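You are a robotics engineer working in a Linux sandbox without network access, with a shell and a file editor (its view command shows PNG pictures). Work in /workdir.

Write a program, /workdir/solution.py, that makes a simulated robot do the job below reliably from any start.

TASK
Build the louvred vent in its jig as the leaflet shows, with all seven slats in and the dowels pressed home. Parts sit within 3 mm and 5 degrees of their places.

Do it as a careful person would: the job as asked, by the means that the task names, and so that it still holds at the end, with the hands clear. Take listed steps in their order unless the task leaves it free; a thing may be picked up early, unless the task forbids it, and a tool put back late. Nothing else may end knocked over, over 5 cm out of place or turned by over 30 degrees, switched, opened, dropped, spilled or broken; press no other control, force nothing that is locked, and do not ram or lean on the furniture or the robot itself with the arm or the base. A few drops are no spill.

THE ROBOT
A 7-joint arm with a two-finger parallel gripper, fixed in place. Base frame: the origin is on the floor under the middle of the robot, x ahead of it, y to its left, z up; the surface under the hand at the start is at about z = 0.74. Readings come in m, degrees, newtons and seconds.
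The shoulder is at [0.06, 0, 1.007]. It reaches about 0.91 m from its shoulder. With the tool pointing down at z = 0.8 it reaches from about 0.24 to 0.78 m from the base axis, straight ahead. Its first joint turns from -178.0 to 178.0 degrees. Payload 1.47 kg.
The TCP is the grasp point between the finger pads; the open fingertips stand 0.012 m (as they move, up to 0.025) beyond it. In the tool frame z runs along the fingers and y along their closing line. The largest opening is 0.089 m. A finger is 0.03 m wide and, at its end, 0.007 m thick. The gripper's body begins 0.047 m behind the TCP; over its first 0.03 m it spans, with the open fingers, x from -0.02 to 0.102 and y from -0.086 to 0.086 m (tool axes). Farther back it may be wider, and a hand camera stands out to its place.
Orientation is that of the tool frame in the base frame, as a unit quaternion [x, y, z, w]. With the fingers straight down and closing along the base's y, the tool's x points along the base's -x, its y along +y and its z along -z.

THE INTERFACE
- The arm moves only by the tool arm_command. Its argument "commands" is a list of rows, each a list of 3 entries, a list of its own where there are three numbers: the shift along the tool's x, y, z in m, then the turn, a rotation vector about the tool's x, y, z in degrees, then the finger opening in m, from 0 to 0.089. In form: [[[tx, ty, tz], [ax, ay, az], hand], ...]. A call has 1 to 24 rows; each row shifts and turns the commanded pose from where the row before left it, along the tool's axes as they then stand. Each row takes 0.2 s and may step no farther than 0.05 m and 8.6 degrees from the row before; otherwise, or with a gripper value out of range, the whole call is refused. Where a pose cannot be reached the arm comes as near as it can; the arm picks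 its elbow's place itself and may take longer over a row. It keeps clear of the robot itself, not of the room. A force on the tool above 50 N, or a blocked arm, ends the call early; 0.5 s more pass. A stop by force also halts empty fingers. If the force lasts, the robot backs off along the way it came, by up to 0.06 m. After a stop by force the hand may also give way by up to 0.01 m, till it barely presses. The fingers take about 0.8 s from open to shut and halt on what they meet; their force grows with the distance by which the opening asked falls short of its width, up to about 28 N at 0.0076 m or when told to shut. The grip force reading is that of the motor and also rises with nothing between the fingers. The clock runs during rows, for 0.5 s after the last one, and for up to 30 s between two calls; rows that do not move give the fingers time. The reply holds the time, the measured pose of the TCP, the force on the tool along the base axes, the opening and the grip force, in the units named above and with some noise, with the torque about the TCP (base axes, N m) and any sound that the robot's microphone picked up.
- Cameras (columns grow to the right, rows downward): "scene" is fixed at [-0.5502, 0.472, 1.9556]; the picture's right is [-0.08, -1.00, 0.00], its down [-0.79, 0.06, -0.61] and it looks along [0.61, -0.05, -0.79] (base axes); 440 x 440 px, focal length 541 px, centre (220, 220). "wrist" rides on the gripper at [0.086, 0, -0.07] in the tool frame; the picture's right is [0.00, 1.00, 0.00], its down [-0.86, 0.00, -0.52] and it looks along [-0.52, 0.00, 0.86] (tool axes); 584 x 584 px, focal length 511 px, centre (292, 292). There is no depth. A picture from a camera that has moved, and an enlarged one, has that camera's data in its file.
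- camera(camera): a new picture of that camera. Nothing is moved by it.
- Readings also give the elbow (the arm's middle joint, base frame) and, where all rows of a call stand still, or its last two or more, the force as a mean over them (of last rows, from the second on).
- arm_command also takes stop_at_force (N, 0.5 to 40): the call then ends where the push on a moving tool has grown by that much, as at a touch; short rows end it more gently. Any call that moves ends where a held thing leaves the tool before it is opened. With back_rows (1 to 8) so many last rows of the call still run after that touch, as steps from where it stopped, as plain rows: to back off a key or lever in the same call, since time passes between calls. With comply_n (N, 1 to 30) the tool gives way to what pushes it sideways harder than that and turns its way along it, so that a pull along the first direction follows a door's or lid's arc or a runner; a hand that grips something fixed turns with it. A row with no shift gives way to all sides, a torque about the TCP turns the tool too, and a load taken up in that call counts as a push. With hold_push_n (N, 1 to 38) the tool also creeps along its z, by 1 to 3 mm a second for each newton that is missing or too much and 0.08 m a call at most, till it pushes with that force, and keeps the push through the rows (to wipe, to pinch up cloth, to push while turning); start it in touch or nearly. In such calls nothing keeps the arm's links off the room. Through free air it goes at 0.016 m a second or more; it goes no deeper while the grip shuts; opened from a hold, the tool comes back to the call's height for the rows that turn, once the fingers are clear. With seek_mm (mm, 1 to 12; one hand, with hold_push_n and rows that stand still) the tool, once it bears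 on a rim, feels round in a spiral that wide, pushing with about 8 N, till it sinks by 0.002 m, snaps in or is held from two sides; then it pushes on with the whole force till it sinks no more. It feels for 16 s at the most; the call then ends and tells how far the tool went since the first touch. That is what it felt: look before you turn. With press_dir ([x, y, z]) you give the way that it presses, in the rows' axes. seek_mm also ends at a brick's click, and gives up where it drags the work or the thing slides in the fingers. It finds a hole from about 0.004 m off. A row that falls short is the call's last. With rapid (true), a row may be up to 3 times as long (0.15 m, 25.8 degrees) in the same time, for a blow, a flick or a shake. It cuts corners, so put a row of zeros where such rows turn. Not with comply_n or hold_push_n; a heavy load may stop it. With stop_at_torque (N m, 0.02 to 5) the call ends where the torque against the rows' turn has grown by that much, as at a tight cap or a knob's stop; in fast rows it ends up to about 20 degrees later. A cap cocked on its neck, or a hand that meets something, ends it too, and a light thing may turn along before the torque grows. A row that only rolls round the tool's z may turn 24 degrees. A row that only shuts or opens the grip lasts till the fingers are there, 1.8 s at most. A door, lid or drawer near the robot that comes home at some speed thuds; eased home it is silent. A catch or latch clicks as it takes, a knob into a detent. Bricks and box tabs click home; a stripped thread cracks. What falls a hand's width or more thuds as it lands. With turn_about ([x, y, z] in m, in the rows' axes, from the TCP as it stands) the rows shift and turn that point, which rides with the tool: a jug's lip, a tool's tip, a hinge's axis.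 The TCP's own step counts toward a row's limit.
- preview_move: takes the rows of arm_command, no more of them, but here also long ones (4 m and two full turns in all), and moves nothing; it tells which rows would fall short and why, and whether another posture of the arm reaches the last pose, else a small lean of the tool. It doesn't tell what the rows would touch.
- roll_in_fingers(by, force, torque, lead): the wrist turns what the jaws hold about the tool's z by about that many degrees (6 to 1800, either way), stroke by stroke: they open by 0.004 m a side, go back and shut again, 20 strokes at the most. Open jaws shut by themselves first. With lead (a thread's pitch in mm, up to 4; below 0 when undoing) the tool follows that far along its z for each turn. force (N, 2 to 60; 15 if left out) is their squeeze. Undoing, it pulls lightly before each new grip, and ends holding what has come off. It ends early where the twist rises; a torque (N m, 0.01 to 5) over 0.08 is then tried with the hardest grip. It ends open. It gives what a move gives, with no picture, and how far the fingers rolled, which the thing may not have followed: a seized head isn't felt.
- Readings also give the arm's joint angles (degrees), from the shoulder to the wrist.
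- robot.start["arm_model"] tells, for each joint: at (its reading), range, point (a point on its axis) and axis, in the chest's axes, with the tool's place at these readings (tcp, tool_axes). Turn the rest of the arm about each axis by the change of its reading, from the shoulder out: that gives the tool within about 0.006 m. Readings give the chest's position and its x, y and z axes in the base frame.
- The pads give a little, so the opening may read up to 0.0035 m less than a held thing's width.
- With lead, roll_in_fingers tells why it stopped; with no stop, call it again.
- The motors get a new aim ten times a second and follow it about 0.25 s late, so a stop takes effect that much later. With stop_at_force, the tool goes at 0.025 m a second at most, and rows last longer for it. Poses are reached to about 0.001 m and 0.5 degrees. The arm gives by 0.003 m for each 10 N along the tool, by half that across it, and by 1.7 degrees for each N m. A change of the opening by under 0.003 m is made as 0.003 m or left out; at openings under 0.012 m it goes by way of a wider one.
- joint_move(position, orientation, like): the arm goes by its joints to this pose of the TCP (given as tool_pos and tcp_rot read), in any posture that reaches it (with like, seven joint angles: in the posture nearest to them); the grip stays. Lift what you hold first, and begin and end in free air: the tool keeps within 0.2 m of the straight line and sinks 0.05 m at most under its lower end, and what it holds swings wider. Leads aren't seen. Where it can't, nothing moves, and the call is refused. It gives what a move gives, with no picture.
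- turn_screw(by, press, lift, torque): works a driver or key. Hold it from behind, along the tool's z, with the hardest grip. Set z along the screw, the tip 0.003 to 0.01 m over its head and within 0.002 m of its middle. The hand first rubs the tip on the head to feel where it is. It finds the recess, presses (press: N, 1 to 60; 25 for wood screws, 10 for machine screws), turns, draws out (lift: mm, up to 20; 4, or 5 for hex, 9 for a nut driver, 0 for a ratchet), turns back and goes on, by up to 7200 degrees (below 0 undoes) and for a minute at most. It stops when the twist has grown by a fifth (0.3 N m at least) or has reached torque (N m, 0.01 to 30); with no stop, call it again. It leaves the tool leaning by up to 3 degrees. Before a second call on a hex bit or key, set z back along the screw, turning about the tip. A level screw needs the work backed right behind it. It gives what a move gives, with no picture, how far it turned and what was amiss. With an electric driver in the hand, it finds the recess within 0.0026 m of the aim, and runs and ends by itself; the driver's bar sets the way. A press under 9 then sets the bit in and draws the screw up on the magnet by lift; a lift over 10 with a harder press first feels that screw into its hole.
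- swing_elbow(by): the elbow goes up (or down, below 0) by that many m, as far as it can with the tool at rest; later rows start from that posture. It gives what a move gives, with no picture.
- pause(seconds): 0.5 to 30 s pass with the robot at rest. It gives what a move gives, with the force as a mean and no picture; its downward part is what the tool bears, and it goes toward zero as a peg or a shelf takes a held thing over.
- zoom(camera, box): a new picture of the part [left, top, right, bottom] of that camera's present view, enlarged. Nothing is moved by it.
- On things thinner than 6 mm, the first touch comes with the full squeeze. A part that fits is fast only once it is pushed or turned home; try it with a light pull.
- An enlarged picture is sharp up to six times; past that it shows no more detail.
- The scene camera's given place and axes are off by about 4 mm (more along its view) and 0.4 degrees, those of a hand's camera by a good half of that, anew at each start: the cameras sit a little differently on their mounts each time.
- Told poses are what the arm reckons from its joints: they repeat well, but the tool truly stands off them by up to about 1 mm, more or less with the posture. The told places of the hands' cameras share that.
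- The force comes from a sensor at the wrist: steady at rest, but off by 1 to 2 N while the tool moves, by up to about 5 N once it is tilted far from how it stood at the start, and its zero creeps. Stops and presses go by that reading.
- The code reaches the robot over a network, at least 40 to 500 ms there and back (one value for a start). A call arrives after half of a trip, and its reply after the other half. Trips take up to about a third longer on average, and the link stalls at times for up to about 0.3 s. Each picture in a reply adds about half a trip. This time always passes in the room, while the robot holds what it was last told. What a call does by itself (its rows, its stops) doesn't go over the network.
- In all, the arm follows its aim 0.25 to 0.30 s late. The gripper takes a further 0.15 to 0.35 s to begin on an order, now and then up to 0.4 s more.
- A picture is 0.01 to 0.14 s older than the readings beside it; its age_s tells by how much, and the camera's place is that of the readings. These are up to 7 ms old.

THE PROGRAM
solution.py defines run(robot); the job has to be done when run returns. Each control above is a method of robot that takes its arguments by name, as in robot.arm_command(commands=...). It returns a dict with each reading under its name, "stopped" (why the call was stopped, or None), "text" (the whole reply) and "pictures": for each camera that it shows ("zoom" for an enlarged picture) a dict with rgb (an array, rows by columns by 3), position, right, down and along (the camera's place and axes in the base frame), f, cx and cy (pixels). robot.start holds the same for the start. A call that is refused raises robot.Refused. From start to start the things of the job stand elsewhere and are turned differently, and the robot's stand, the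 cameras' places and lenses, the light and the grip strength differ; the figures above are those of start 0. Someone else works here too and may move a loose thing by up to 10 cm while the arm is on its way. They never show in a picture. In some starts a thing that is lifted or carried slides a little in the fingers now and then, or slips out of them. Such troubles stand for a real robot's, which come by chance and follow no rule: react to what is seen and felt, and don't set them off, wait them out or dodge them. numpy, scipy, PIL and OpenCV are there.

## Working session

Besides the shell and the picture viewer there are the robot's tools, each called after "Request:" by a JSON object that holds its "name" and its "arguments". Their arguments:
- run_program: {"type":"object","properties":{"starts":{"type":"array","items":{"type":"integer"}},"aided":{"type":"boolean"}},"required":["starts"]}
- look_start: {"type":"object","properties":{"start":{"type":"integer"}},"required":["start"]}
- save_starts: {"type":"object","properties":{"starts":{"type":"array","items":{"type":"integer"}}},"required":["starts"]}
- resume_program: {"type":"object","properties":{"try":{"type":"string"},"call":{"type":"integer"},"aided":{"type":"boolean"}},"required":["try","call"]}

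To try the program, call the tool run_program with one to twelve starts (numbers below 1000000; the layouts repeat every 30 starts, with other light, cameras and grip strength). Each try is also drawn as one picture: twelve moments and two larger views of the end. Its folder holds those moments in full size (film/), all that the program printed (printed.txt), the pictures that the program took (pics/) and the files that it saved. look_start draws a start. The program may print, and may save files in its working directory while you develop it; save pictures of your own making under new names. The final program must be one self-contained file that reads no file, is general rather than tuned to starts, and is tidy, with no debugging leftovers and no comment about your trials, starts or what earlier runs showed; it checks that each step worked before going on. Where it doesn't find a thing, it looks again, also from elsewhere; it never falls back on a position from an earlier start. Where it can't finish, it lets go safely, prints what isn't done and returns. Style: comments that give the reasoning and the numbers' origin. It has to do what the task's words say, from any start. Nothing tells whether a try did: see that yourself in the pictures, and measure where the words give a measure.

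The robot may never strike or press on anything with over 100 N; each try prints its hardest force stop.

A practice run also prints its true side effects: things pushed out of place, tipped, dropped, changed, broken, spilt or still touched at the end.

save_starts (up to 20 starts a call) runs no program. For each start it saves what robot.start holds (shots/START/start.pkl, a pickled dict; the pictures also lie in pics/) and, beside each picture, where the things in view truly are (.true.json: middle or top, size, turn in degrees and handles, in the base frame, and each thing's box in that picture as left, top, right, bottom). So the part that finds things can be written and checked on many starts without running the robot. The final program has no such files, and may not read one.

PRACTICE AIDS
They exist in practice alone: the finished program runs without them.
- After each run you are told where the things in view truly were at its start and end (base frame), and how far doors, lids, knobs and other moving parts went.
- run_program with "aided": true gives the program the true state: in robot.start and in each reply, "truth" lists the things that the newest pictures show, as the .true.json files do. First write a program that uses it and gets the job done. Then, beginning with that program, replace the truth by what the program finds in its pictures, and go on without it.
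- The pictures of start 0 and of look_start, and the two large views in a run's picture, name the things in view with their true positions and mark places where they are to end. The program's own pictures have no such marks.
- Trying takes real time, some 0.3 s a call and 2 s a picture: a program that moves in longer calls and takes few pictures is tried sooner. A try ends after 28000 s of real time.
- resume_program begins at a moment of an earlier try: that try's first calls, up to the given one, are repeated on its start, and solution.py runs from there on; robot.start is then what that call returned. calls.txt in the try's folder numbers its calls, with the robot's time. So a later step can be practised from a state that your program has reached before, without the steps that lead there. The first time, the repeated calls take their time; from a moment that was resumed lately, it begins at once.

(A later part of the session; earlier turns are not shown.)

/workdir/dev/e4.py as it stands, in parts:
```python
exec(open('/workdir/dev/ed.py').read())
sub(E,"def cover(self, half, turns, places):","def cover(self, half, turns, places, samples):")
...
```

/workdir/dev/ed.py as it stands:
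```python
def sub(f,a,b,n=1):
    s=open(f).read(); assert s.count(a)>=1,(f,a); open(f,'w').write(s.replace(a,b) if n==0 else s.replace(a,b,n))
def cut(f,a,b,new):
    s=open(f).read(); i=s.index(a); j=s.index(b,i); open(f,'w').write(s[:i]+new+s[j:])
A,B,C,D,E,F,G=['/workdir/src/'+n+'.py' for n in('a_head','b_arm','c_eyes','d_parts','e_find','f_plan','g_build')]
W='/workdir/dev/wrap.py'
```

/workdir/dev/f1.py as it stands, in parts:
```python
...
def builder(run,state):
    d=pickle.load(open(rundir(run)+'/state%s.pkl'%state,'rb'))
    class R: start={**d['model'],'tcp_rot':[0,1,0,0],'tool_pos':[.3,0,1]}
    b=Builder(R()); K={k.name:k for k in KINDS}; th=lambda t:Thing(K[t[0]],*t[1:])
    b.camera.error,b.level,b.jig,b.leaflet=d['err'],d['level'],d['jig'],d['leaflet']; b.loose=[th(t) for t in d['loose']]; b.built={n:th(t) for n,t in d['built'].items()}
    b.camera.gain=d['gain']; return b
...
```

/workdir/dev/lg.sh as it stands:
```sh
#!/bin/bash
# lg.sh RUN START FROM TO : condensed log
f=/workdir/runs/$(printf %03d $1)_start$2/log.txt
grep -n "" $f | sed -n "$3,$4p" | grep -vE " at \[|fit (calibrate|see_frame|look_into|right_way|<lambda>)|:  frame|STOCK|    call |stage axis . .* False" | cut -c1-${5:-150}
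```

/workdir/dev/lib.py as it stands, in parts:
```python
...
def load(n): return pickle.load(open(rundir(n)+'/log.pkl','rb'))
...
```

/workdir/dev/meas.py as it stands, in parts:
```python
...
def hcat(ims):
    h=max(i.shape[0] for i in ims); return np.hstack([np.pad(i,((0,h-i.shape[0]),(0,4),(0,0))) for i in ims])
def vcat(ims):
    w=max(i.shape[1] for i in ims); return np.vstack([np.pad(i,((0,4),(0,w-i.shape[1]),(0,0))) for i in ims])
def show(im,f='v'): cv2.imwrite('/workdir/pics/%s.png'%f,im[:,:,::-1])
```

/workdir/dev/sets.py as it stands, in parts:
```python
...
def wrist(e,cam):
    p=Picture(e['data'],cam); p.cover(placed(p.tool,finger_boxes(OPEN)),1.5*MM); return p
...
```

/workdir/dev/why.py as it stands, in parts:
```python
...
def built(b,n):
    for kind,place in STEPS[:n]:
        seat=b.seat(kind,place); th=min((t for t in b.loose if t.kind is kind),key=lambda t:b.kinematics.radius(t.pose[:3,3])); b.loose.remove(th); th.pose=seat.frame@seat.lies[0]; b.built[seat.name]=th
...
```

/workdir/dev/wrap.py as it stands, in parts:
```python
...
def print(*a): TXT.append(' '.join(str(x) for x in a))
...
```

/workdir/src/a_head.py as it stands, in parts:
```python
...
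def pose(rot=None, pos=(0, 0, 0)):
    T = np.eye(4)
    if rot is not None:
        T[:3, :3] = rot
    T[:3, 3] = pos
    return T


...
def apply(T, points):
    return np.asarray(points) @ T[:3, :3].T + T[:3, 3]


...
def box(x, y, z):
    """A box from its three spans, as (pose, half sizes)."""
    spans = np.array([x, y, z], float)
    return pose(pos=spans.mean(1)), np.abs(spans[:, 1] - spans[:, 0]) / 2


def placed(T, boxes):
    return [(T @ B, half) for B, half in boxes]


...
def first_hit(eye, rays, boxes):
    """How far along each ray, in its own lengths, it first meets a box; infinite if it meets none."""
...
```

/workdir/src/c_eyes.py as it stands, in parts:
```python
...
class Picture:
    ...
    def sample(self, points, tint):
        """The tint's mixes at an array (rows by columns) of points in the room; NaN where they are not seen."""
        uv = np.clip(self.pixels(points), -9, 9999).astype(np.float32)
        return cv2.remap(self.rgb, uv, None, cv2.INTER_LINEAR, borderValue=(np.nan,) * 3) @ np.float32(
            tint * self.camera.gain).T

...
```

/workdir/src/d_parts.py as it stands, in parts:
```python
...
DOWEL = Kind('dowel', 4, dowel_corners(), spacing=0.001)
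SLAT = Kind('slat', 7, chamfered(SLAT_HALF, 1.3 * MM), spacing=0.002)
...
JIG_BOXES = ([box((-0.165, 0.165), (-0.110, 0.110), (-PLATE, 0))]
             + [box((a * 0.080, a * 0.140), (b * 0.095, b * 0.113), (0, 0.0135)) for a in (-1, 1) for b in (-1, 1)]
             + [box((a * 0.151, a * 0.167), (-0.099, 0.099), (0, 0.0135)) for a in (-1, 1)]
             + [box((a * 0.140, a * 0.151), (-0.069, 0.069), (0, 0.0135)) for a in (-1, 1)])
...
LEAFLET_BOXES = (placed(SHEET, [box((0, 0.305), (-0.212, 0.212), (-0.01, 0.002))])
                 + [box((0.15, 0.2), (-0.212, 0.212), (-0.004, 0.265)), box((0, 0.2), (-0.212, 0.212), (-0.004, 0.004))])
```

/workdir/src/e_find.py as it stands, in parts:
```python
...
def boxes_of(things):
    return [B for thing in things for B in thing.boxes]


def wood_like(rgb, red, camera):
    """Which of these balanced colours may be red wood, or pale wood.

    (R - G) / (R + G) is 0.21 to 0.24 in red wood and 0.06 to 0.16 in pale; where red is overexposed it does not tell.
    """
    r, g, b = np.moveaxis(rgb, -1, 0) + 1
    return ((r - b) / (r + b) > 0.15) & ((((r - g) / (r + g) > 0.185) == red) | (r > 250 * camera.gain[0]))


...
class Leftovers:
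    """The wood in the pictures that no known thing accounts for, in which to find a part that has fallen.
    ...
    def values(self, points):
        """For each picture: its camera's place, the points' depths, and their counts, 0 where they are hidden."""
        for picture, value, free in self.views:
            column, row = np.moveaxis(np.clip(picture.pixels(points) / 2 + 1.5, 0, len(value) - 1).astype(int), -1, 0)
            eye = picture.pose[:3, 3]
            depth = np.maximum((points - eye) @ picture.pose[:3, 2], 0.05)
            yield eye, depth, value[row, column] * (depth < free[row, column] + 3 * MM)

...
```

```bash
cd /workdir; n=$(grep -n "^STEP 2" runs/029_start13/log.txt | head -1 | cut -d: -f1); sed -n "$n,+14p" runs/029_start13/log.txt | cut -c1-150; grep JIG runs/029_start*/log.txt; dev/lg.sh 29 0 176 470 | grep -v "grain\|entered\|seat error\|checked\|see_seated"
```

```text
STEP 2 near rail call 96 t 210.6 real 188
    at [410.7 128.8 850.8 143.9] q [  26   -1  -12  138   14   53 -139] off [ 0.23 -0.16  0.01]
    close see_part pic 29 [0.44 0.22 0.   0.   0.   0.14]
    call 101 t 227.1 F [-0.9, -0.2, 0.6] M [0.02, -0.14, -0.02] w 0.0281 
    call 103 t 230.6 F [-0.6, -0.2, -0.1] M [0.0, -0.11, -0.02] w 0.0179 
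  picked end rail grip [ -1.67   0.    23.15 178.46   0.    23.49] cost 0.0 w 0.0179
    TEXT 104 [24.7, -3.5, -10.7, 136.3, 12.9, 57.5, -137.6] ]] | heard: thud
DROP f 0.08 [411.2 128.2 873.7 143.8]
Trouble: DROPPED.
  recover call 105 w 0.0 [411.2 128.3 873.6 143.8]
    call 111 t 240.4 F [-0.7, 0.0, 0.3] M [-0.01, -0.12, -0.02] w 0.0231 
    at [302.3 475.2 972.4 135. ] q [ 58  11   3 103   6  64 -77] off [-0.32  0.49  0.08]
    fit look_into_jig pic 31 d [ 0.22  0.26  0.    0.    0.   -0.  ] share 0.72 n 197
    fit look_into_jig pic 31 d [0.11 0.49 0.   0.   0.   0.02] share 0.96 n 215
  frame [('left jamb', array([-0. , 82.1, 23. , -0.1])), ('right jamb', array([ -0.1, -81.7,  23. ,   0.1]))]
runs/029_start0/log.txt:JIG [346.5 360.8 751.7  44.9] cam [ 1.27 -1.01 -0.78  0.04  0.   -0.06]
runs/029_start13/log.txt:JIG [346.1 431.5 751.7  45. ] cam [ 0.82  2.16  0.26 -0.12  0.04 -0.01]
runs/029_start4/log.txt:JIG [346.2 359.2 751.2  45. ] cam [ 0.73  1.67  1.14 -0.18 -0.05  0.  ]
runs/029_start6/log.txt:JIG [311.4 396.2 752.4  45. ] cam [ 2.   -2.68  1.85  0.08 -0.09 -0.09]
176:STEP 4 slat 1 call 222 t 535.3 real 439
178:    close see_part pic 60 [-0.51  0.05  0.    0.    0.    0.1 ]
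181:  picked slat grip [ -5.65   0.    36.55 169.14   0.    61.56] cost 0.8 w 0.0067
182:DROP f 1.05 [221.6 244.5 854.  -75.9]
183:Trouble: DROPPED.
184:  recover call 232 w 0.0 [221.7 244.7 854.6 -75.8]
186:    TEXT 238 [70.6, -29.5, 22.5, 162.5, -52.9, 64.3, -175.3] ]] | heard: thud
195:    leftovers 8 pics cover 3.66 (array([350.2, 392.1, 771. ,  43.3]), array([ 0.07,  1.  , -0.03]))
200:    leftovers 12 pics cover 0.01 (array([231.2, 274.2, 767.1, -44.3]), array([ 0.03,  0.27, -0.96]))
205:    leftovers 16 pics cover 2.55 (array([305.6, 343.6, 766.4, 119.4]), array([-0.03,  0.38,  0.93]))
206:    fit find_fallen pic 62 d [-3.25 -0.04  0.03  0.38  0.01  0.01] share 0.02 n 31
207:    fit find_fallen pic 62 d [-3.68  0.23  0.19  0.38  0.09 -0.17] share 0.02 n 27
208:FALLEN slat []
217:    leftovers 16 pics cover 5.55 (array([352.8, 399.8, 763.9,  45.7]), array([-0.08,  0.99,  0.08]))
222:    leftovers 20 pics cover 1.95 (array([ 370. ,  325. ,  765.6, -126.3]), array([ 0.  ,  0.18, -0.98]))
223:    fit find_fallen pic 62 d [ 1.13 -1.08 -0.68 -1.85  0.15 -0.02] share 0.03 n 48
224:    fit find_fallen pic 62 d [ 0.66 -0.56 -0.3  -0.95 -0.22  0.16] share 0.03 n 42
229:    leftovers 24 pics cover 4.22 (array([372.5, 334.2, 766.7,  41.9]), array([-0.01,  0.15,  0.99]))
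230:    fit find_fallen pic 62 d [-0.88 -0.82  0.28  1.15 -0.    0.09] share 0.01 n 18
231:    fit find_fallen pic 62 d [-1.21 -0.62  0.45  1.42 -0.11 -0.06] share 0.02 n 32
232:FALLEN slat []
234:STEP 4 slat 1 call 321 t 821.1 real 681
236:    close see_part pic 94 [-0.29  0.04  0.    0.    0.    0.03]
239:  picked slat grip [ -5.65   0.    36.55 169.14   0.    61.56] cost 0.8 w 0.007
241:    hold pic 95 True [-0.15  0.07  0.61 -0.03]
246:    hold pic 96 True [-0.38 -0.05  0.68 -0.07]
255:STEP 5 slat 2 call 340 t 879.0 real 729
257:    close see_part pic 98 [-0.85  0.16  0.    0.    0.    0.1 ]
260:  picked slat grip [ -4.6    0.    37.32 171.67   0.    54.13] cost 0.7 w 0.0067
261:DROP f 0.82 [278.4 269.  880.9 -93.6]
262:Trouble: DROPPED.
263:  recover call 350 w 0.0 [278.7 269.1 881.  -93.7]
273:    leftovers 8 pics cover 3.66 (array([362.2, 360.8, 792.3,  64. ]), array([0.16, 0.99, 0.04]))
278:    leftovers 12 pics cover 10.90 (array([333. , 301.7, 778.4,  56.5]), array([-0.27,  0.96, -0.01]))
279:    fit find_fallen pic 100 d [ 0.77  1.1   0.51  2.63  0.49 -2.35] share 0.91 n 2007
280:    fit find_fallen pic 100 d [ 0.03  0.02  0.    0.05  0.   -0.05] share 0.91 n 2011
281:FALLEN slat [(array([ 334. ,  302.3,  779.3, -122.9]), array([0.31, 0.95, 0.06]))]
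282:    leftovers 8 pics cover 2.12 (array([351.7, 394.7, 766.3,  37.3]), array([0.23, 0.95, 0.19]))
287:    leftovers 12 pics cover -0.06 (array([ 35.1, 681.5, 830.9, -92.1]), array([ 0.97,  0.17, -0.18]))
292:    leftovers 16 pics cover -0.06 (array([132.6, 773. , 825. , 176.5]), array([-0.97,  0.18, -0.15]))
293:FALLEN slat []
302:    leftovers 16 pics cover 5.91 (array([356.3, 364.3, 782. ,  72.4]), array([-0.06,  1.  , -0.01]))
307:    leftovers 20 pics cover 12.97 (array([333.8, 303. , 779.3,  56.8]), array([-0.3 ,  0.95, -0.06]))
308:    fit find_fallen pic 100 d [-0.64  0.08  0.51  0.47  0.28 -0.67] share 0.91 n 2771
309:    fit find_fallen pic 100 d [ 0.01  0.    0.    0.02  0.   -0.01] share 0.91 n 2771
310:FALLEN slat [(array([ 333.9,  302.2,  779.5, -122.9]), array([0.31, 0.95, 0.07]))]
311:    leftovers 16 pics cover 3.95 (array([356. , 400.3, 764.1,  36.5]), array([0.21, 0.96, 0.19]))
316:    leftovers 20 pics cover -0.15 (array([ 43.1, 650.1, 819.5, 109.3]), array([-0.99,  0.1 ,  0.04]))
321:    leftovers 24 pics cover -0.12 (array([  8.5, 661.1, 819.2, -14.8]), array([0.97, 0.2 , 0.12]))
322:FALLEN slat []
324:STEP 5 slat 2 call 458 t 1246.6 real 1078
328:    close see_part pic 140 [ 0.15  0.38  1.38  0.9   0.1  -0.03]
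331:  picked slat grip [ -48.99   22.99   -0.    -15.7  -119.27  119.27] cost 1.71 w 0.05
333:    hold pic 141 True [-0.04 -1.98  0.14  0.12]
335:  set down [469.3  60.1 743.2 -45.1]
336:  stage axis 1 open True 588
339:    close see_part pic 142 [ 0.41  0.6   0.    0.    0.   -0.15]
343:  picked slat grip [   5.36   23.87   -0.    -41.77 -100.84  100.84] cost 2.0 w 0.05
345:    hold pic 143 True [-3.32 -0.54  0.23 -0.08]
347:    TEXT 489 [32.8, 75.8, -16.3, 23.6, 0.1, 124.2, -22.6] ]]
348:Trouble: a pose is out of reach.
349:  recover call 489 w 0.0559 [552.5 212.7 829.9  45. ]
367:    leftovers 16 pics cover 5.99 (array([351.3, 395.3, 772.7,  41.9]), array([0.03, 0.95, 0.3 ]))
372:    leftovers 20 pics cover 0.19 (array([525.6, 156.1, 837.5, 113.7]), array([-1.  ,  0.04, -0.08]))
373:FALLEN slat []
375:STEP 5 slat 2 call 538 t 1461.7 real 1301
377:    close see_part pic 165 [-0.44  0.19  0.    0.    0.   -0.09]
380:  picked slat grip [ -4.6    0.    37.32 171.67   0.    54.13] cost 0.7 w 0.0067
382:    hold pic 166 True [ 0.14  0.01  0.69 -0.05]
387:    hold pic 167 True [-0.37 -0.02  0.8  -0.07]
396:STEP 6 slat 3 call 560 t 1522.0 real 1368
398:    close see_part pic 169 [ 0.01  0.26  0.    0.    0.   -0.22]
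401:  picked slat grip [ -3.68   0.    37.87 173.87   0.    46.59] cost 0.6 w 0.007
402:DROP f 0.04 [569.6 248.  893.6 139.2]
403:Trouble: DROPPED.
404:  recover call 568 w 0.0 [569.7 247.9 893.5 139.2]
414:    leftovers 8 pics cover 2.73 (array([364.2, 384. , 800.5,  59.4]), array([-0.12,  0.98,  0.17]))
419:    leftovers 12 pics cover 0.01 (array([589.2, 257.7, 789.4, 148.7]), array([-0.24,  0.14,  0.96]))
424:    leftovers 16 pics cover 1.23 (array([ 493.6,  155.8,  821.4, -107.7]), array([-0.98,  0.13, -0.17]))
425:    fit find_fallen pic 171 d [-1.33 -1.11 -0.77  1.02 -0.   -0.08] share 0.08 n 52
426:    fit find_fallen pic 171 d [-0.62 -0.77 -0.86  0.7  -0.06 -0.12] share 0.09 n 64
427:FALLEN slat []
436:    leftovers 16 pics cover 4.97 (array([359.8, 388.8, 780.1,  48.4]), array([ 0.06,  0.99, -0.12]))
441:    leftovers 20 pics cover -0.75 (array([ 469.5,  353.4,  761.8, -171.1]), array([-0.23,  0.97,  0.04]))
446:    leftovers 24 pics cover 2.31 (array([507.5, 168.1, 823.6,  43.5]), array([-1.  , -0.01, -0.  ]))
447:    fit find_fallen pic 171 d [ 0.29  0.16  0.02  1.24 -0.14 -0.45] share 0.33 n 202
448:    fit find_fallen pic 171 d [ 0.17 -0.01  0.    0.1  -0.07 -0.01] share 0.33 n 206
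449:FALLEN slat []
451:STEP 6 slat 3 call 657 t 1790.0 real 1644
453:    close see_part pic 203 [-0.06 -0.1   0.    0.    0.   -0.02]
456:  picked slat grip [ -5.65   0.    36.55 169.14   0.    61.56] cost 0.8 w 0.0067
458:    hold pic 204 True [0.04 0.03 0.5  0.02]
463:    hold pic 205 True [-0.23 -0.05  0.53 -0.01]
```

```bash
cd /workdir; cat dev/sets.py | head -30; cat dev/h2.py; sed -n 1,40p dev/meas.py | cut -c1-200; ls runs/029_start0/*.pkl | xargs -n1 basename | tr '\n' ' '
```

```text
exec(open('/workdir/dev/lib.py').read())
import os
SETS={0:'15:0',3:'15:3',**{k:'16:%d'%k for k in (1,4,5,6,7,8,9,10,11,13,15,19)}}
def truth(i):
    out=[]
    for f in glob.glob(f'/workdir/shots/{i%30}/pics/*.true.json'):
        for t in json.load(open(f))['things']:
            if not any(np.linalg.norm(np.array(t['centre'])-o[1])<.003 for o in out): out.append((t['name'],np.array(t['centre']),t['yaw']))
    return out
def wrist(e,cam):
    p=Picture(e['data'],cam); p.cover(placed(p.tool,finger_boxes(OPEN)),1.5*MM); return p
def getset(k):
    L=load(SETS[k]); cal=[i for i,e in enumerate(L) if any(f['who']=='calibrate' for f in e['fits'])]
    f=[f for f in L[cal[0]]['fits'] if f['who']=='calibrate'][-1]; cam=Camera(); cam.error=f['err']
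    stops=apply(f['T'],[[(x,y,0.0135) for y in np.linspace(-0.06,0.06,25)] for x in (-0.159,0.159)])
    cam.gain*=JIG_WOOD/np.nanmedian(np.vstack([wrist(L[i],cam).sample(stops,np.eye(3)).reshape(-1,3) for i in cal]),0)
    return L,cam,f['T'],[e for e in L[1:cal[0]]][-8:],[L[i] for i in cal]
exec(open('/workdir/dev/ov.py').read().split("if __name__")[0])
items=eval(sys.argv[1]); c=int(sys.argv[2]); k=float(sys.argv[3]); crop=eval(sys.argv[4]); run=sys.argv[5] if len(sys.argv)>5 else '17'
ims=[]
for s,i in items:
    L=load('%s:%d'%(run,s)); e=dict(L[i])
    im=draw(e,k,crop); cv2.putText(im,'%d:%d'%(s,i),(5,20),0,.6,(255,255,0),2); ims.append(im)
while len(ims)%c: ims.append(ims[0]*0)
show(vcat([hcat(ims[i:i+c]) for i in range(0,len(ims),c)]))
import pickle,cv2,numpy as np,glob
from scipy.spatial.transform import Rotation as Ro
from scipy.optimize import least_squares
np.set_printoptions(precision=4,suppress=True,linewidth=200)
def load(n): return pickle.load(open(glob.glob('/workdir/runs/%03d_*'%n)[0]+'/log.pkl','rb'))
def cam(pic,c=np.zeros(6)):
    R=np.array([pic['right'],pic['down'],pic['along']]).T; R=Ro.from_matrix(R).as_matrix()
    return np.array(pic['position'])+R@c[:3], R@Ro.from_rotvec(c[3:]).as_matrix()
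def proj(pic,P,c=np.zeros(6)):
    p,R=cam(pic,c); d=(P-p)@R
    return np.stack([pic['cx']+pic['f']*d[...,0]/d[...,2],pic['cy']+pic['f']*d[...,1]/d[...,2]],-1)
def back(pic,uv,z,c=np.zeros(6)):
    p,R=cam(pic,c); d=R@np.array([(uv[0]-pic['cx'])/pic['f'],(uv[1]-pic['cy'])/pic['f'],1]); return p+d*(z-p[2])/d[2]
def ortho(pic,o,u,v,ru,rv,res,c=np.zeros(6)):
    a=np.arange(ru[0],ru[1],res); b=np.arange(rv[0],rv[1],res)
    P=o+a[None,:,None]*u+b[:,None,None]*v
    q=(proj(pic,P,c)-0.5).astype(np.float32)
    return cv2.remap(pic['rgb'],q[...,0],q[...,1],cv2.INTER_LINEAR)
def rz(d): return Ro.from_euler('z',d,degrees=True).as_matrix()
def grid(im,ru,rv,res,step=0.005,gain=1.0):
    im=np.clip(im*gain,0,255).astype(np.uint8).copy()
    for a in np.arange(np.ceil(ru[0]/step)*step,ru[1],step):
        x=int(round((a-ru[0])/res)); im[::4,min(x,im.shape[1]-1)]=(0,255,255); cv2.putText(im,'%d'%round(a*1e3),(x+1,10),0,.35,(255,255,0))
    for b in np.arange(np.ceil(rv[0]/step)*step,rv[1],step):
        y=int(round((b-rv[0])/res)); im[min(y,im.shape[0]-1),::4]=(0,255,255); cv2.putText(im,'%d'%round(b*1e3),(1,y-1),0,.35,(255,255,0))
    return im
def hcat(ims):
    h=max(i.shape[0] for i in ims); return np.hstack([np.pad(i,((0,h-i.shape[0]),(0,4),(0,0))) for i in ims])
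def vcat(ims):
    w=max(i.shape[1] for i in ims); return np.vstack([np.pad(i,((0,4),(0,w-i.shape[1]),(0,0))) for i in ims])
def show(im,f='v'): cv2.imwrite('/workdir/pics/%s.png'%f,im[:,:,::-1])
log.pkl state0.pkl state0_1.pkl state0_2.pkl state1.pkl state2.pkl state2_3.pkl state3.pkl state4.pkl state4_4.pkl state5.pkl state5_5.pkl state5_6.pkl state6.pkl state6_7.pkl state7.pkl state8.pkl 
```

```bash
cd /workdir; cat > dev/f2.py <<'EOF'
import sys; A=sys.argv[1:]; sys.argv=sys.argv[:1]
exec(open('/workdir/dev/f1.py').read())
def boxes_for(b,kind):
    known=b.loose+list(b.built.values())
    alike = boxes_of(thing for thing in known if thing.kind.red == kind.red)+placed(b.leaflet, LEAFLET_BOXES)
    unlike = boxes_of(thing for thing in known if thing.kind.red != kind.red) + placed(b.jig, JIG_BOXES[:1])
    (unlike if kind.red else alike).extend(placed(b.jig, JIG_BOXES[1:])); return alike,unlike
def vmap(v):
    p,val,_=v; im=np.nan_to_num(p.rgb[::2,::2]).astype(np.uint8).copy(); m=val[1:-1,1:-1]; im[m==1]=(0,255,0); im[m==0]=im[m==0]//2+np.uint8([0,0,100]); return im
if __name__=='__main__' and A:
    run,state,idx,kind=eval(A[0]); b=builder(run,state); L=load(run); pics=[wrist(L[i],b.camera) for i in idx]
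    lo=Leftovers(pics,kind.red,b.bench,*boxes_for(b,kind))
    show(vcat([hcat([np.nan_to_num(p.rgb[::2,::2]).astype(np.uint8) for p in pics]),hcat([vmap(v) for v in lo.views])]))
    for p in pics:
        rgb=p.sample(apply(b.jig,[[(x,0,0) for x in (-0.05,0,0.05)]]),np.eye(3)).reshape(-1,3); print(rgb.round())
EOF
OMP_NUM_THREADS=1 python dev/f2.py "('29:0','4_4',[64,65,66,67],SLAT)"
```

```text
[[ nan  nan  nan]
 [114.  97.  82.]
 [127. 109.  96.]]
[[120.  99.  90.]
 [108.  89.  75.]
 [117. 101.  86.]]
[[114. 100.  87.]
 [108.  88.  78.]
 [118.  98.  86.]]
[[ nan  nan  nan]
 [101.  81.  73.]
 [103.  88.  79.]]
```

View /workdir/pics/v.png

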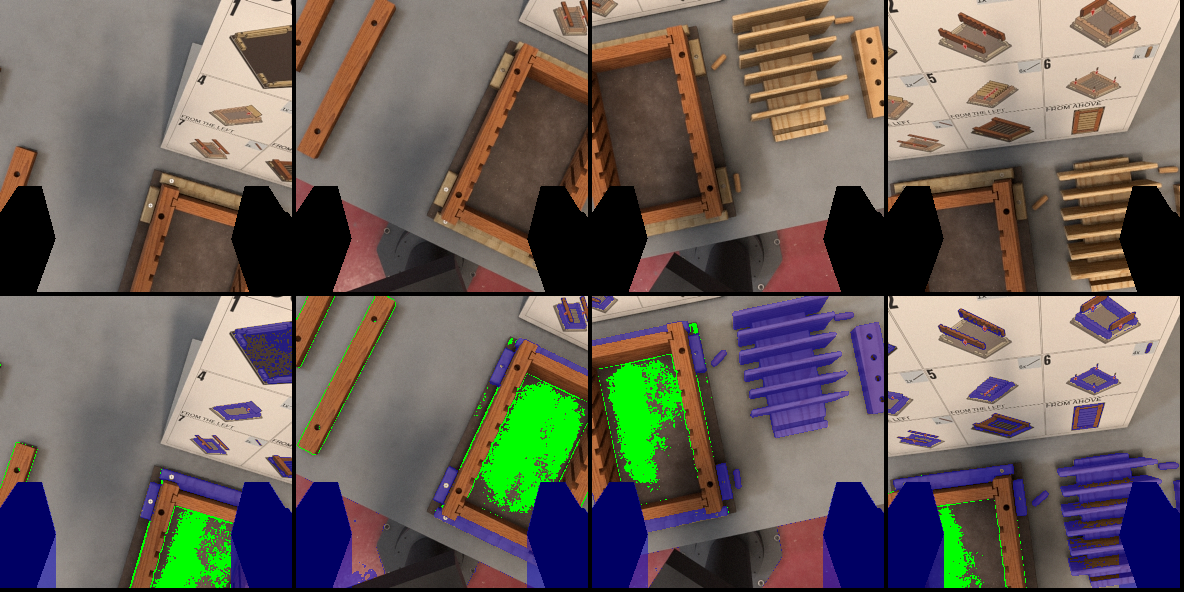

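```bash
cd /workdir; cat > /tmp/c1.py <<'EOF'
import sys; sys.argv=sys.argv[:1]
exec(open('/workdir/dev/f2.py').read())
for run in ['23:0','23:2','23:3','23:4','23:5','23:6','23:9','23:11','23:13','23:14','23:15','23:19','21:8']:
    b=builder(run,0); L=load(run); pics=[wrist(e,b.camera) for e in L[1:9] if e['data']['rgb'].shape[0]>500]
    groups={'plate':placed(b.jig,[box((-.13,.13),(-.09,.09),(-0.002,0))]),'slat':boxes_of(t for t in b.loose if t.kind is SLAT),'dowel':[(t.pose,np.array([.012,.003,.003])) for t in b.loose if t.kind is DOWEL],'red':[(t.pose,t.kind.half-.003) for t in b.loose if t.kind.red]}
    groups['slat']=[(B,h-[.003,.001,.002]) for B,h in groups['slat']]
    out=run.ljust(6)
    for n,bx in groups.items():
        cs=[]
        for p in pics:
            rgb=cv2.blur(p.rgb,(3,3))[::2,::2]*p.camera.gain
            rays=(np.indices(rgb.shape[:2]).reshape(2,-1)[::-1].T*2-p.middle)/p.f; rays=np.c_[rays,np.ones(len(rays))]@p.pose[:3,:3].T
            c=rgb.reshape(-1,3)[np.isfinite(first_hit(p.pose[:3,3],rays,bx))]; cs.append(c[np.isfinite(c[:,0])])
        r,g,bl=np.vstack(cs).T+1
        out+=' |%s rb %s gb %s'%(n[:2],np.percentile((r-bl)/(r+bl)*100,[5,50,95]).round().astype(int),np.percentile((g-bl)/(g+bl)*100,[5,50,95]).round().astype(int)) if n!='red' else ' |re rb %s'%np.percentile((r-bl)/(r+bl)*100,[5,50]).round().astype(int)
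    print(out)
EOF
OMP_NUM_THREADS=1 python /tmp/c1.py
```

```text
23:0   |pl rb [12 14 17] gb [5 6 8] |sl rb [22 32 54] gb [15 20 37] |do rb [29 33 38] gb [18 20 23] |re rb [42 46]
23:2   |pl rb [10 14 17] gb [4 7 9] |sl rb [22 34 47] gb [15 22 32] |do rb [28 31 35] gb [17 20 22] |re rb [40 45]
23:3   |pl rb [12 15 18] gb [5 7 9] |sl rb [17 34 49] gb [14 21 32] |do rb [26 31 35] gb [17 20 22] |re rb [40 44]
23:4   |pl rb [11 14 17] gb [4 7 8] |sl rb [23 32 42] gb [15 20 27] |do rb [28 32 36] gb [17 20 22] |re rb [42 45]
23:5   |pl rb [10 13 16] gb [4 6 7] |sl rb [23 30 52] gb [14 18 36] |do rb [27 31 34] gb [16 19 21] |re rb [41 45]
23:6   |pl rb [11 14 17] gb [5 7 9] |sl rb [22 33 50] gb [15 21 34] |do rb [28 32 36] gb [18 20 23] |re rb [40 45]
23:9   |pl rb [12 15 18] gb [5 7 9] |sl rb [23 33 51] gb [15 22 35] |do rb [27 32 36] gb [17 20 23] |re rb [40 45]
23:11  |pl rb [10 13 16] gb [4 6 8] |sl rb [21 31 46] gb [15 20 30] |do rb [28 31 37] gb [17 20 23] |re rb [40 44]
23:13  |pl rb [11 13 16] gb [4 6 8] |sl rb [22 34 48] gb [15 22 32] |do rb [28 31 36] gb [17 19 22] |re rb [40 45]
23:14  |pl rb [11 14 16] gb [5 6 8] |sl rb [22 33 49] gb [15 22 33] |do rb [27 31 33] gb [17 19 21] |re rb [40 45]
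23:15  |pl rb [11 13 16] gb [5 6 8] |sl rb [22 30 47] gb [14 19 32] |do rb [27 30 35] gb [16 19 21] |re rb [41 46]
23:19  |pl rb [11 14 17] gb [4 6 8] |sl rb [22 34 46] gb [15 22 30] |do rb [27 31 38] gb [16 20 24] |re rb [40 44]
21:8   |pl rb [10 14 17] gb [4 6 8] |sl rb [23 32 46] gb [15 21 30] |do rb [28 32 35] gb [17 20 22] |re rb [40 44]
```

```bash
cd /workdir; python - <<'EOF'
exec(open('/workdir/dev/ed.py').read())
sub(E,'''    (R - G) / (R + G) is 0.21 to 0.24 in red wood and 0.06 to 0.16 in pale; where red is overexposed it does not tell.
''','''    (G - B) / (G + B) is 0.14 or more in wood and 0.09 at most in the jig's brown plate. (R - G) / (R + G) is
    0.21 to 0.24 in red wood and 0.06 to 0.16 in pale; where red is overexposed it does not tell.
''')
sub(E,"((r - b) / (r + b) > 0.15) &","((g - b) / (g + b) > 0.115) &")
EOF
n=$(grep -n "^STEP 4" runs/029_start4/log.txt | head -1 | cut -d: -f1); dev/lg.sh 29 4 $n 2000 130 | grep -v "grain\|checked\|leftovers\|fit find_f" | head -150
```

```text
240:STEP 4 slat 1 call 270 t 667.8 real 573
242:    close see_part pic 74 [ 0.62 -0.22  0.    0.    0.    0.18]
245:  picked slat grip [ -5.65   0.    36.55 169.14   0.    61.56] cost 0.8 w 0.0067
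246:DROP f 0.18 [457.7 164.6 893.7 160.2]
247:Trouble: DROPPED.
248:  recover call 278 w 0.0 [457.7 164.6 893.6 160.3]
266:FALLEN slat [(array([478.2, 157.4, 779.8, 142.7]), array([-0.  ,  0.64,  0.77]))]
268:STEP 4 slat 1 call 317 t 780.4 real 665
270:    close see_part pic 88 [-0.36 -0.07  0.49  0.1   0.24  0.02]
273:  picked slat grip [ 70.     0.    37.68 180.     0.     0.  ] cost 1.0 w 0.0067
275:    hold pic 89 True [ 0.1  -0.05  0.1  -0.03]
277:  set down [494.9 127.3 772.2 142.7]
278:  stage axis 2 onward True 264
280:    close see_part pic 90 [-0.28 -0.21  0.    0.    0.    0.1 ]
283:  picked slat grip [ -9.26   0.    34.35 163.14   0.    76.07] cost 1.0 w 0.0067
285:    hold pic 91 True [ 0.09  0.2   0.84 -0.14]
290:    hold pic 92 True [-0.33 -0.    0.39 -0.08]
291:    seat error 39.6 0.7 0.2
292:  entered True aim (0, 0) drift [ 0.4  -0.71 -0.09 -0.02]
297:    fit see_seated pic 93 d [-0.    0.    0.84  0.    0.11 -0.  ] share 1.00 n 70
299:STEP 5 slat 2 call 350 t 866.3 real 741
301:    close see_part pic 94 [0.62 2.65 0.   0.   0.   0.25]
304:  picked slat grip [ -5.65   0.    36.55 169.14   0.    61.56] cost 0.8 w 0.0067
305:DROP f 0.53 [ 370.7  244.6  896.3 -149.6]
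306:Trouble: DROPPED.
307:  recover call 358 w 0.0 [ 370.8  244.9  896.2 -149.8]
325:FALLEN slat [(array([408.6, 212.7, 747.6,  46. ]), array([0.  , 0.98, 0.21]))]
327:STEP 5 slat 2 call 394 t 976.2 real 827
333:    close see_part pic 108 [-2.43 -0.29  0.    0.    0.    0.08]
336:  picked slat grip [ -5.65   0.    36.55 169.14   0.    61.56] cost 0.8 w 0.0067
338:    close see_hold pic 109 None
339:    hold pic 109 True [ 5.65 -0.08  5.18 -5.71]
344:    hold pic 110 True [ 1.08 -0.08  0.81 -0.26]
345:    seat error 36.2 1.3 0.7
346:  entered True aim (0, 0) drift [ 0.08 -0.15 -0.42 -0.05]
351:    fit see_seated pic 111 d [-0.    0.    3.   -0.    0.01 -0.  ] share 0.01 n 1
356:    fit see_seated pic 112 d [ 0.    0.    1.48 -0.   -0.    0.  ] share 0.03 n 2
357:Trouble: the slat 2 is not seen in its place.
358:  recover call 420 w 0.0888 [389.7 316.1 971.8 -44.9]
376:FALLEN slat [(array([408.4, 212.6, 747.5,  46.1]), array([0.  , 0.98, 0.21]))]
385:FALLEN slat [(array([291. , 316.8, 782.8, -14.3]), array([-0.32,  0.93,  0.16]))]
387:STEP 5 slat 2 call 467 t 1167.5 real 1019
390:    close see_part pic 130 [-1.24  0.27  1.14 -0.13 -0.03  0.1 ]
393:  picked slat grip [19.64 23.87 -0.   84.92 35.18 35.18] cost 2.36 w 0.0499
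395:    hold pic 131 True [6.31 4.49 0.01 0.01]
402:  set down [492.4 123.2 823.7 142.6]
403:  stage axis 0 open True 224
409:    close see_part pic 132 None
410:    close see_part pic 132 None
411:Trouble: the slat is not where it was.
412:  recover call 507 w 0.0888 [407.7 188.  827.6 -37.1]
430:FALLEN slat [(array([408.6, 212.7, 747.7,  46. ]), array([0.  , 0.98, 0.2 ]))]
442:FALLEN slat []
459:FALLEN slat [(array([408.4, 212.6, 747.8,  45.9]), array([0.  , 0.98, 0.2 ]))]
471:FALLEN slat []
473:STEP 5 slat 2 call 615 t 1574.8 real 1438
479:    close see_part pic 174 [-1.14 -0.34  0.    0.    0.   -0.02]
482:  picked slat grip [ -4.6    0.    37.32 171.67   0.    54.13] cost 0.7 w 0.0072
484:    close see_hold pic 175 None
485:    hold pic 175 True [  8.1   -0.22   5.6  -12.99]
490:    close see_hold pic 176 None
491:    hold pic 176 True [-8.99 -0.04 -7.84 19.1 ]
492:    seat error 26.5 13.4 19.3
493:  entered False aim (0, 0) drift [ 0.08 -0.15  0.44 -0.03]
495:  backed out True
496:    close see_hold pic 177 None
497:    hold pic 177 True [ 5.36  0.29  5.14 -5.48]
502:    close see_hold pic 178 None
503:    hold pic 178 True [-0.52 -0.08 -1.43 -7.99]
504:    seat error 27.8 3.5 7.7
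505:  entered False aim (0, 0) drift [ 0.06 -0.24  0.67 -0.05]
507:  backed out True
508:    hold pic 179 True [-3.74 -0.09 -2.61  0.64]
513:    close see_hold pic 180 None
514:    hold pic 180 True [-9.44  0.26 -7.42  8.19]
515:    seat error 21.2 12.8 8.2
516:  entered False aim (1.5, 0) drift [-0.06 -0.26  0.54 -0.04]
518:  backed out True
519:    close see_hold pic 181 None
520:    close see_hold pic 181 None
521:    hold pic 181 False [-0.  0.  0.  0.]
522:Trouble: the slat is not seen in the fingers.
523:  recover call 654 w 0.0067 [241.4 252.8 862.9 -72.8]
525:    hold pic 183 True [ 0.1   0.02 -0.2   0.09]
527:  set down [560.4 194.8 777.6 142.8]
545:FALLEN slat [(array([408.5, 212.8, 747.5,  46. ]), array([-0.  ,  0.98,  0.2 ]))]
557:FALLEN slat []
574:FALLEN slat [(array([408.6, 212.8, 747.6,  45.9]), array([-0.  ,  0.98,  0.21]))]
581:FALLEN slat []
583:STEP 5 slat 2 call 758 t 1979.1 real 1847
589:    close see_part pic 220 [ 0.4  -0.05  0.    0.    0.   -0.14]
592:  picked slat grip [ -2.59   0.    38.28 176.39   0.    35.89] cost 0.46 w 0.0067
594:    hold pic 221 True [ 1.14 -0.01 -0.4   0.05]
600:    close see_hold pic 222 None
601:    close see_hold pic 222 None
602:    hold pic 222 False [0. 0. 0. 0.]
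603:    seat error 31.3 1.6 0.5
604:  entered False aim (0, 0) drift [ 0.08  0.15  0.35 -0.05]
606:  backed out True
607:    close see_hold pic 223 None
608:    close see_hold pic 223 None
609:    hold pic 223 False [0. 0. 0. 0.]
610:Trouble: the slat is not seen in the fingers.
611:  recover call 782 w 0.0072 [243.4 262.1 855.6 -61.9]
613:    hold pic 225 True [-0.51 -0.06  6.18 -0.07]
623:    hold pic 226 True [-0.07  0.2   4.88  0.19]
642:FALLEN slat [(array([408.4, 212.8, 747.5,  45.9]), array([0.  , 0.98, 0.21]))]
651:FALLEN slat [(array([549. , 198.3, 766.7, -36.3]), array([0.01, 1.  , 0.  ]))]
665:FALLEN slat []
682:FALLEN slat [(array([408.3, 212.7, 747.5,  45.9]), array([0.  , 0.98, 0.2 ]))]
691:FALLEN slat [(array([549. , 198.4, 766.6, -36.2]), array([0.  , 1.  , 0.01]))]
700:FALLEN slat [(array([495.3, 124.3, 823.3,  54.7]), array([-1. , -0.1,  0. ]))]
702:STEP 5 slat 2 call 941 t 2475.2 real 2345
708:    close see_part pic 271 None
709:    close see_part pic 271 [ 0.   -0.23 -0.03  0.1   0.    0.06]
712:  picked slat grip [-28.68   0.    41.87   0.   150.     0.  ] cost 1.36 w 0.0067
714:    hold pic 272 True [-0.19 -0.07 -0.2   0.14]
716:  set down [517.4 155.  772.2 143.6]
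717:  stage axis 2 onward True 264
719:    close see_part pic 273 [0.35 0.66 0.   0.   0.   0.14]
722:  picked slat grip [ -3.68   0.    37.87 173.87   0.    46.59] cost 0.6 w 0.0067
724:    hold pic 274 True [-0.95  0.14  0.36  0.04]
729:    hold pic 275 True [ 0.15  0.09  1.36 -0.37]
730:    seat error 31.1 1.0 0.1
731:  entered True aim (0, 0) drift [-0.58 -0.45 -0.31 -0.03]
736:    fit see_seated pic 276 d [ 0.    0.    0.66  0.    0.02 -0.  ] share 1.00 n 70
738:STEP 6 slat 3 call 977 t 2581.0 real 2454
748:    close see_part pic 277 [ 0.8  -0.3   0.    0.    0.   -0.13]
751:  picked slat grip [ -3.68   0.    37.87 173.87   0.    46.59] cost 0.6 w 0.0072
752:DROP f 0.08 [545.3 244.1 899.1 152.5]
753:Trouble: DROPPED.
754:  recover call 985 w 0.0 [545.7 244.  899.5 152.4]
772:FALLEN slat [(array([408.2, 212.7, 747.5,  45.8]), array([0.  , 0.98, 0.2 ]))]
781:FALLEN slat [(array([549. , 198.3, 766.7, -36.3]), array([0.  , 1.  , 0.01]))]
783:STEP 6 slat 3 call 1033 t 2723.6 real 2598
793:    close see_part pic 295 [ 1.74 -0.16  0.    0.    0.   -0.6 ]
796:  picked slat grip [ -5.65   0.    36.55 169.14   0.    61.56] cost 0.8 w 0.0067
798:    hold pic 296 True [ 4.82 -0.19 10.31 -1.29]
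802:    close see_hold pic 297 None
803:    hold pic 297 True [-5.26 -0.19 -7.87  9.34]
804:    seat error 41.8 8.0 9.5
805:  entered False aim (0, 0) drift [ 0.37 -0.57  0.09 -0.04]
807:  backed out True
808:    hold pic 298 True [ 1.08  0.41  1.91 -0.48]
813:    close see_hold pic 299 None
814:    close see_hold pic 299 None
815:    hold pic 299 False [0. 0. 0. 0.]
816:    seat error 40.8 0.3 0.3
817:  entered True aim (0, 0) drift [ 0.53 -0.32  0.35 -0.05]
822:    fit see_seated pic 300 d [-0.   0.   0.6 -0.   0.  -0. ] share 1.00 n 70
```

```bash
cd /workdir; cat dev/ov.py | head -30; OMP_NUM_THREADS=1 python dev/h2.py '[(4,108),(4,109),(4,110),(4,174),(4,175),(4,176)]' 3 0.9 '(0,0,584,584)' 29
```

```text
# ov.py run 'pic list' cols [k] [crop]
exec(open('/workdir/dev/lib.py').read())
def getpic(e,f=None):
    cam=Camera(); p=Picture(e['data'],cam)
    if f is not None:
        cam.error=f['err']; cam.gain=f.get('gain',np.ones(3)); p.rgb[np.unpackbits(f['mask'])[:p.rgb[...,0].size].reshape(p.rgb.shape[:2])>0]=np.nan
    return p
def draw(e,k=1,crop=None):
    im=cv2.resize(e['data']['rgb'],None,fx=k,fy=k,interpolation=cv2.INTER_CUBIC)
    last={}
    for f in e['fits']: last[(f['who'],tuple(np.round(f['guess'][:3,3],2)))]=f
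    for f in last.values():
        p=getpic(e,f); pt,ac,px,dr=p.profiles(moved(f['T'],f['edges'].astype(float)),np.linspace(-.001,.001,11),f['tint'],f['screens'])
        for (u,v),d in zip((p.pixels(pt)+.5)*k-.5,dr): cv2.circle(im,(int(round(u)),int(round(v))),0 if k<1.4 else 1,(0,255,255) if d[3:8].max()>16 else (255,0,255),-1)
    if crop: im=im[int(crop[1]*k):int(crop[3]*k),int(crop[0]*k):int(crop[2]*k)]
    return np.ascontiguousarray(im)
if __name__=='__main__' and len(sys.argv)>3:
    L=load(sys.argv[1]); idx=eval(sys.argv[2]); c=int(sys.argv[3]); k=float(sys.argv[4]) if len(sys.argv)>4 else 1; crop=eval(sys.argv[5]) if len(sys.argv)>5 else None
    ims=[draw(L[i],k,crop) for i in idx]; show(vcat([hcat(ims[i:i+c]) for i in range(0,len(ims),c)]))
```

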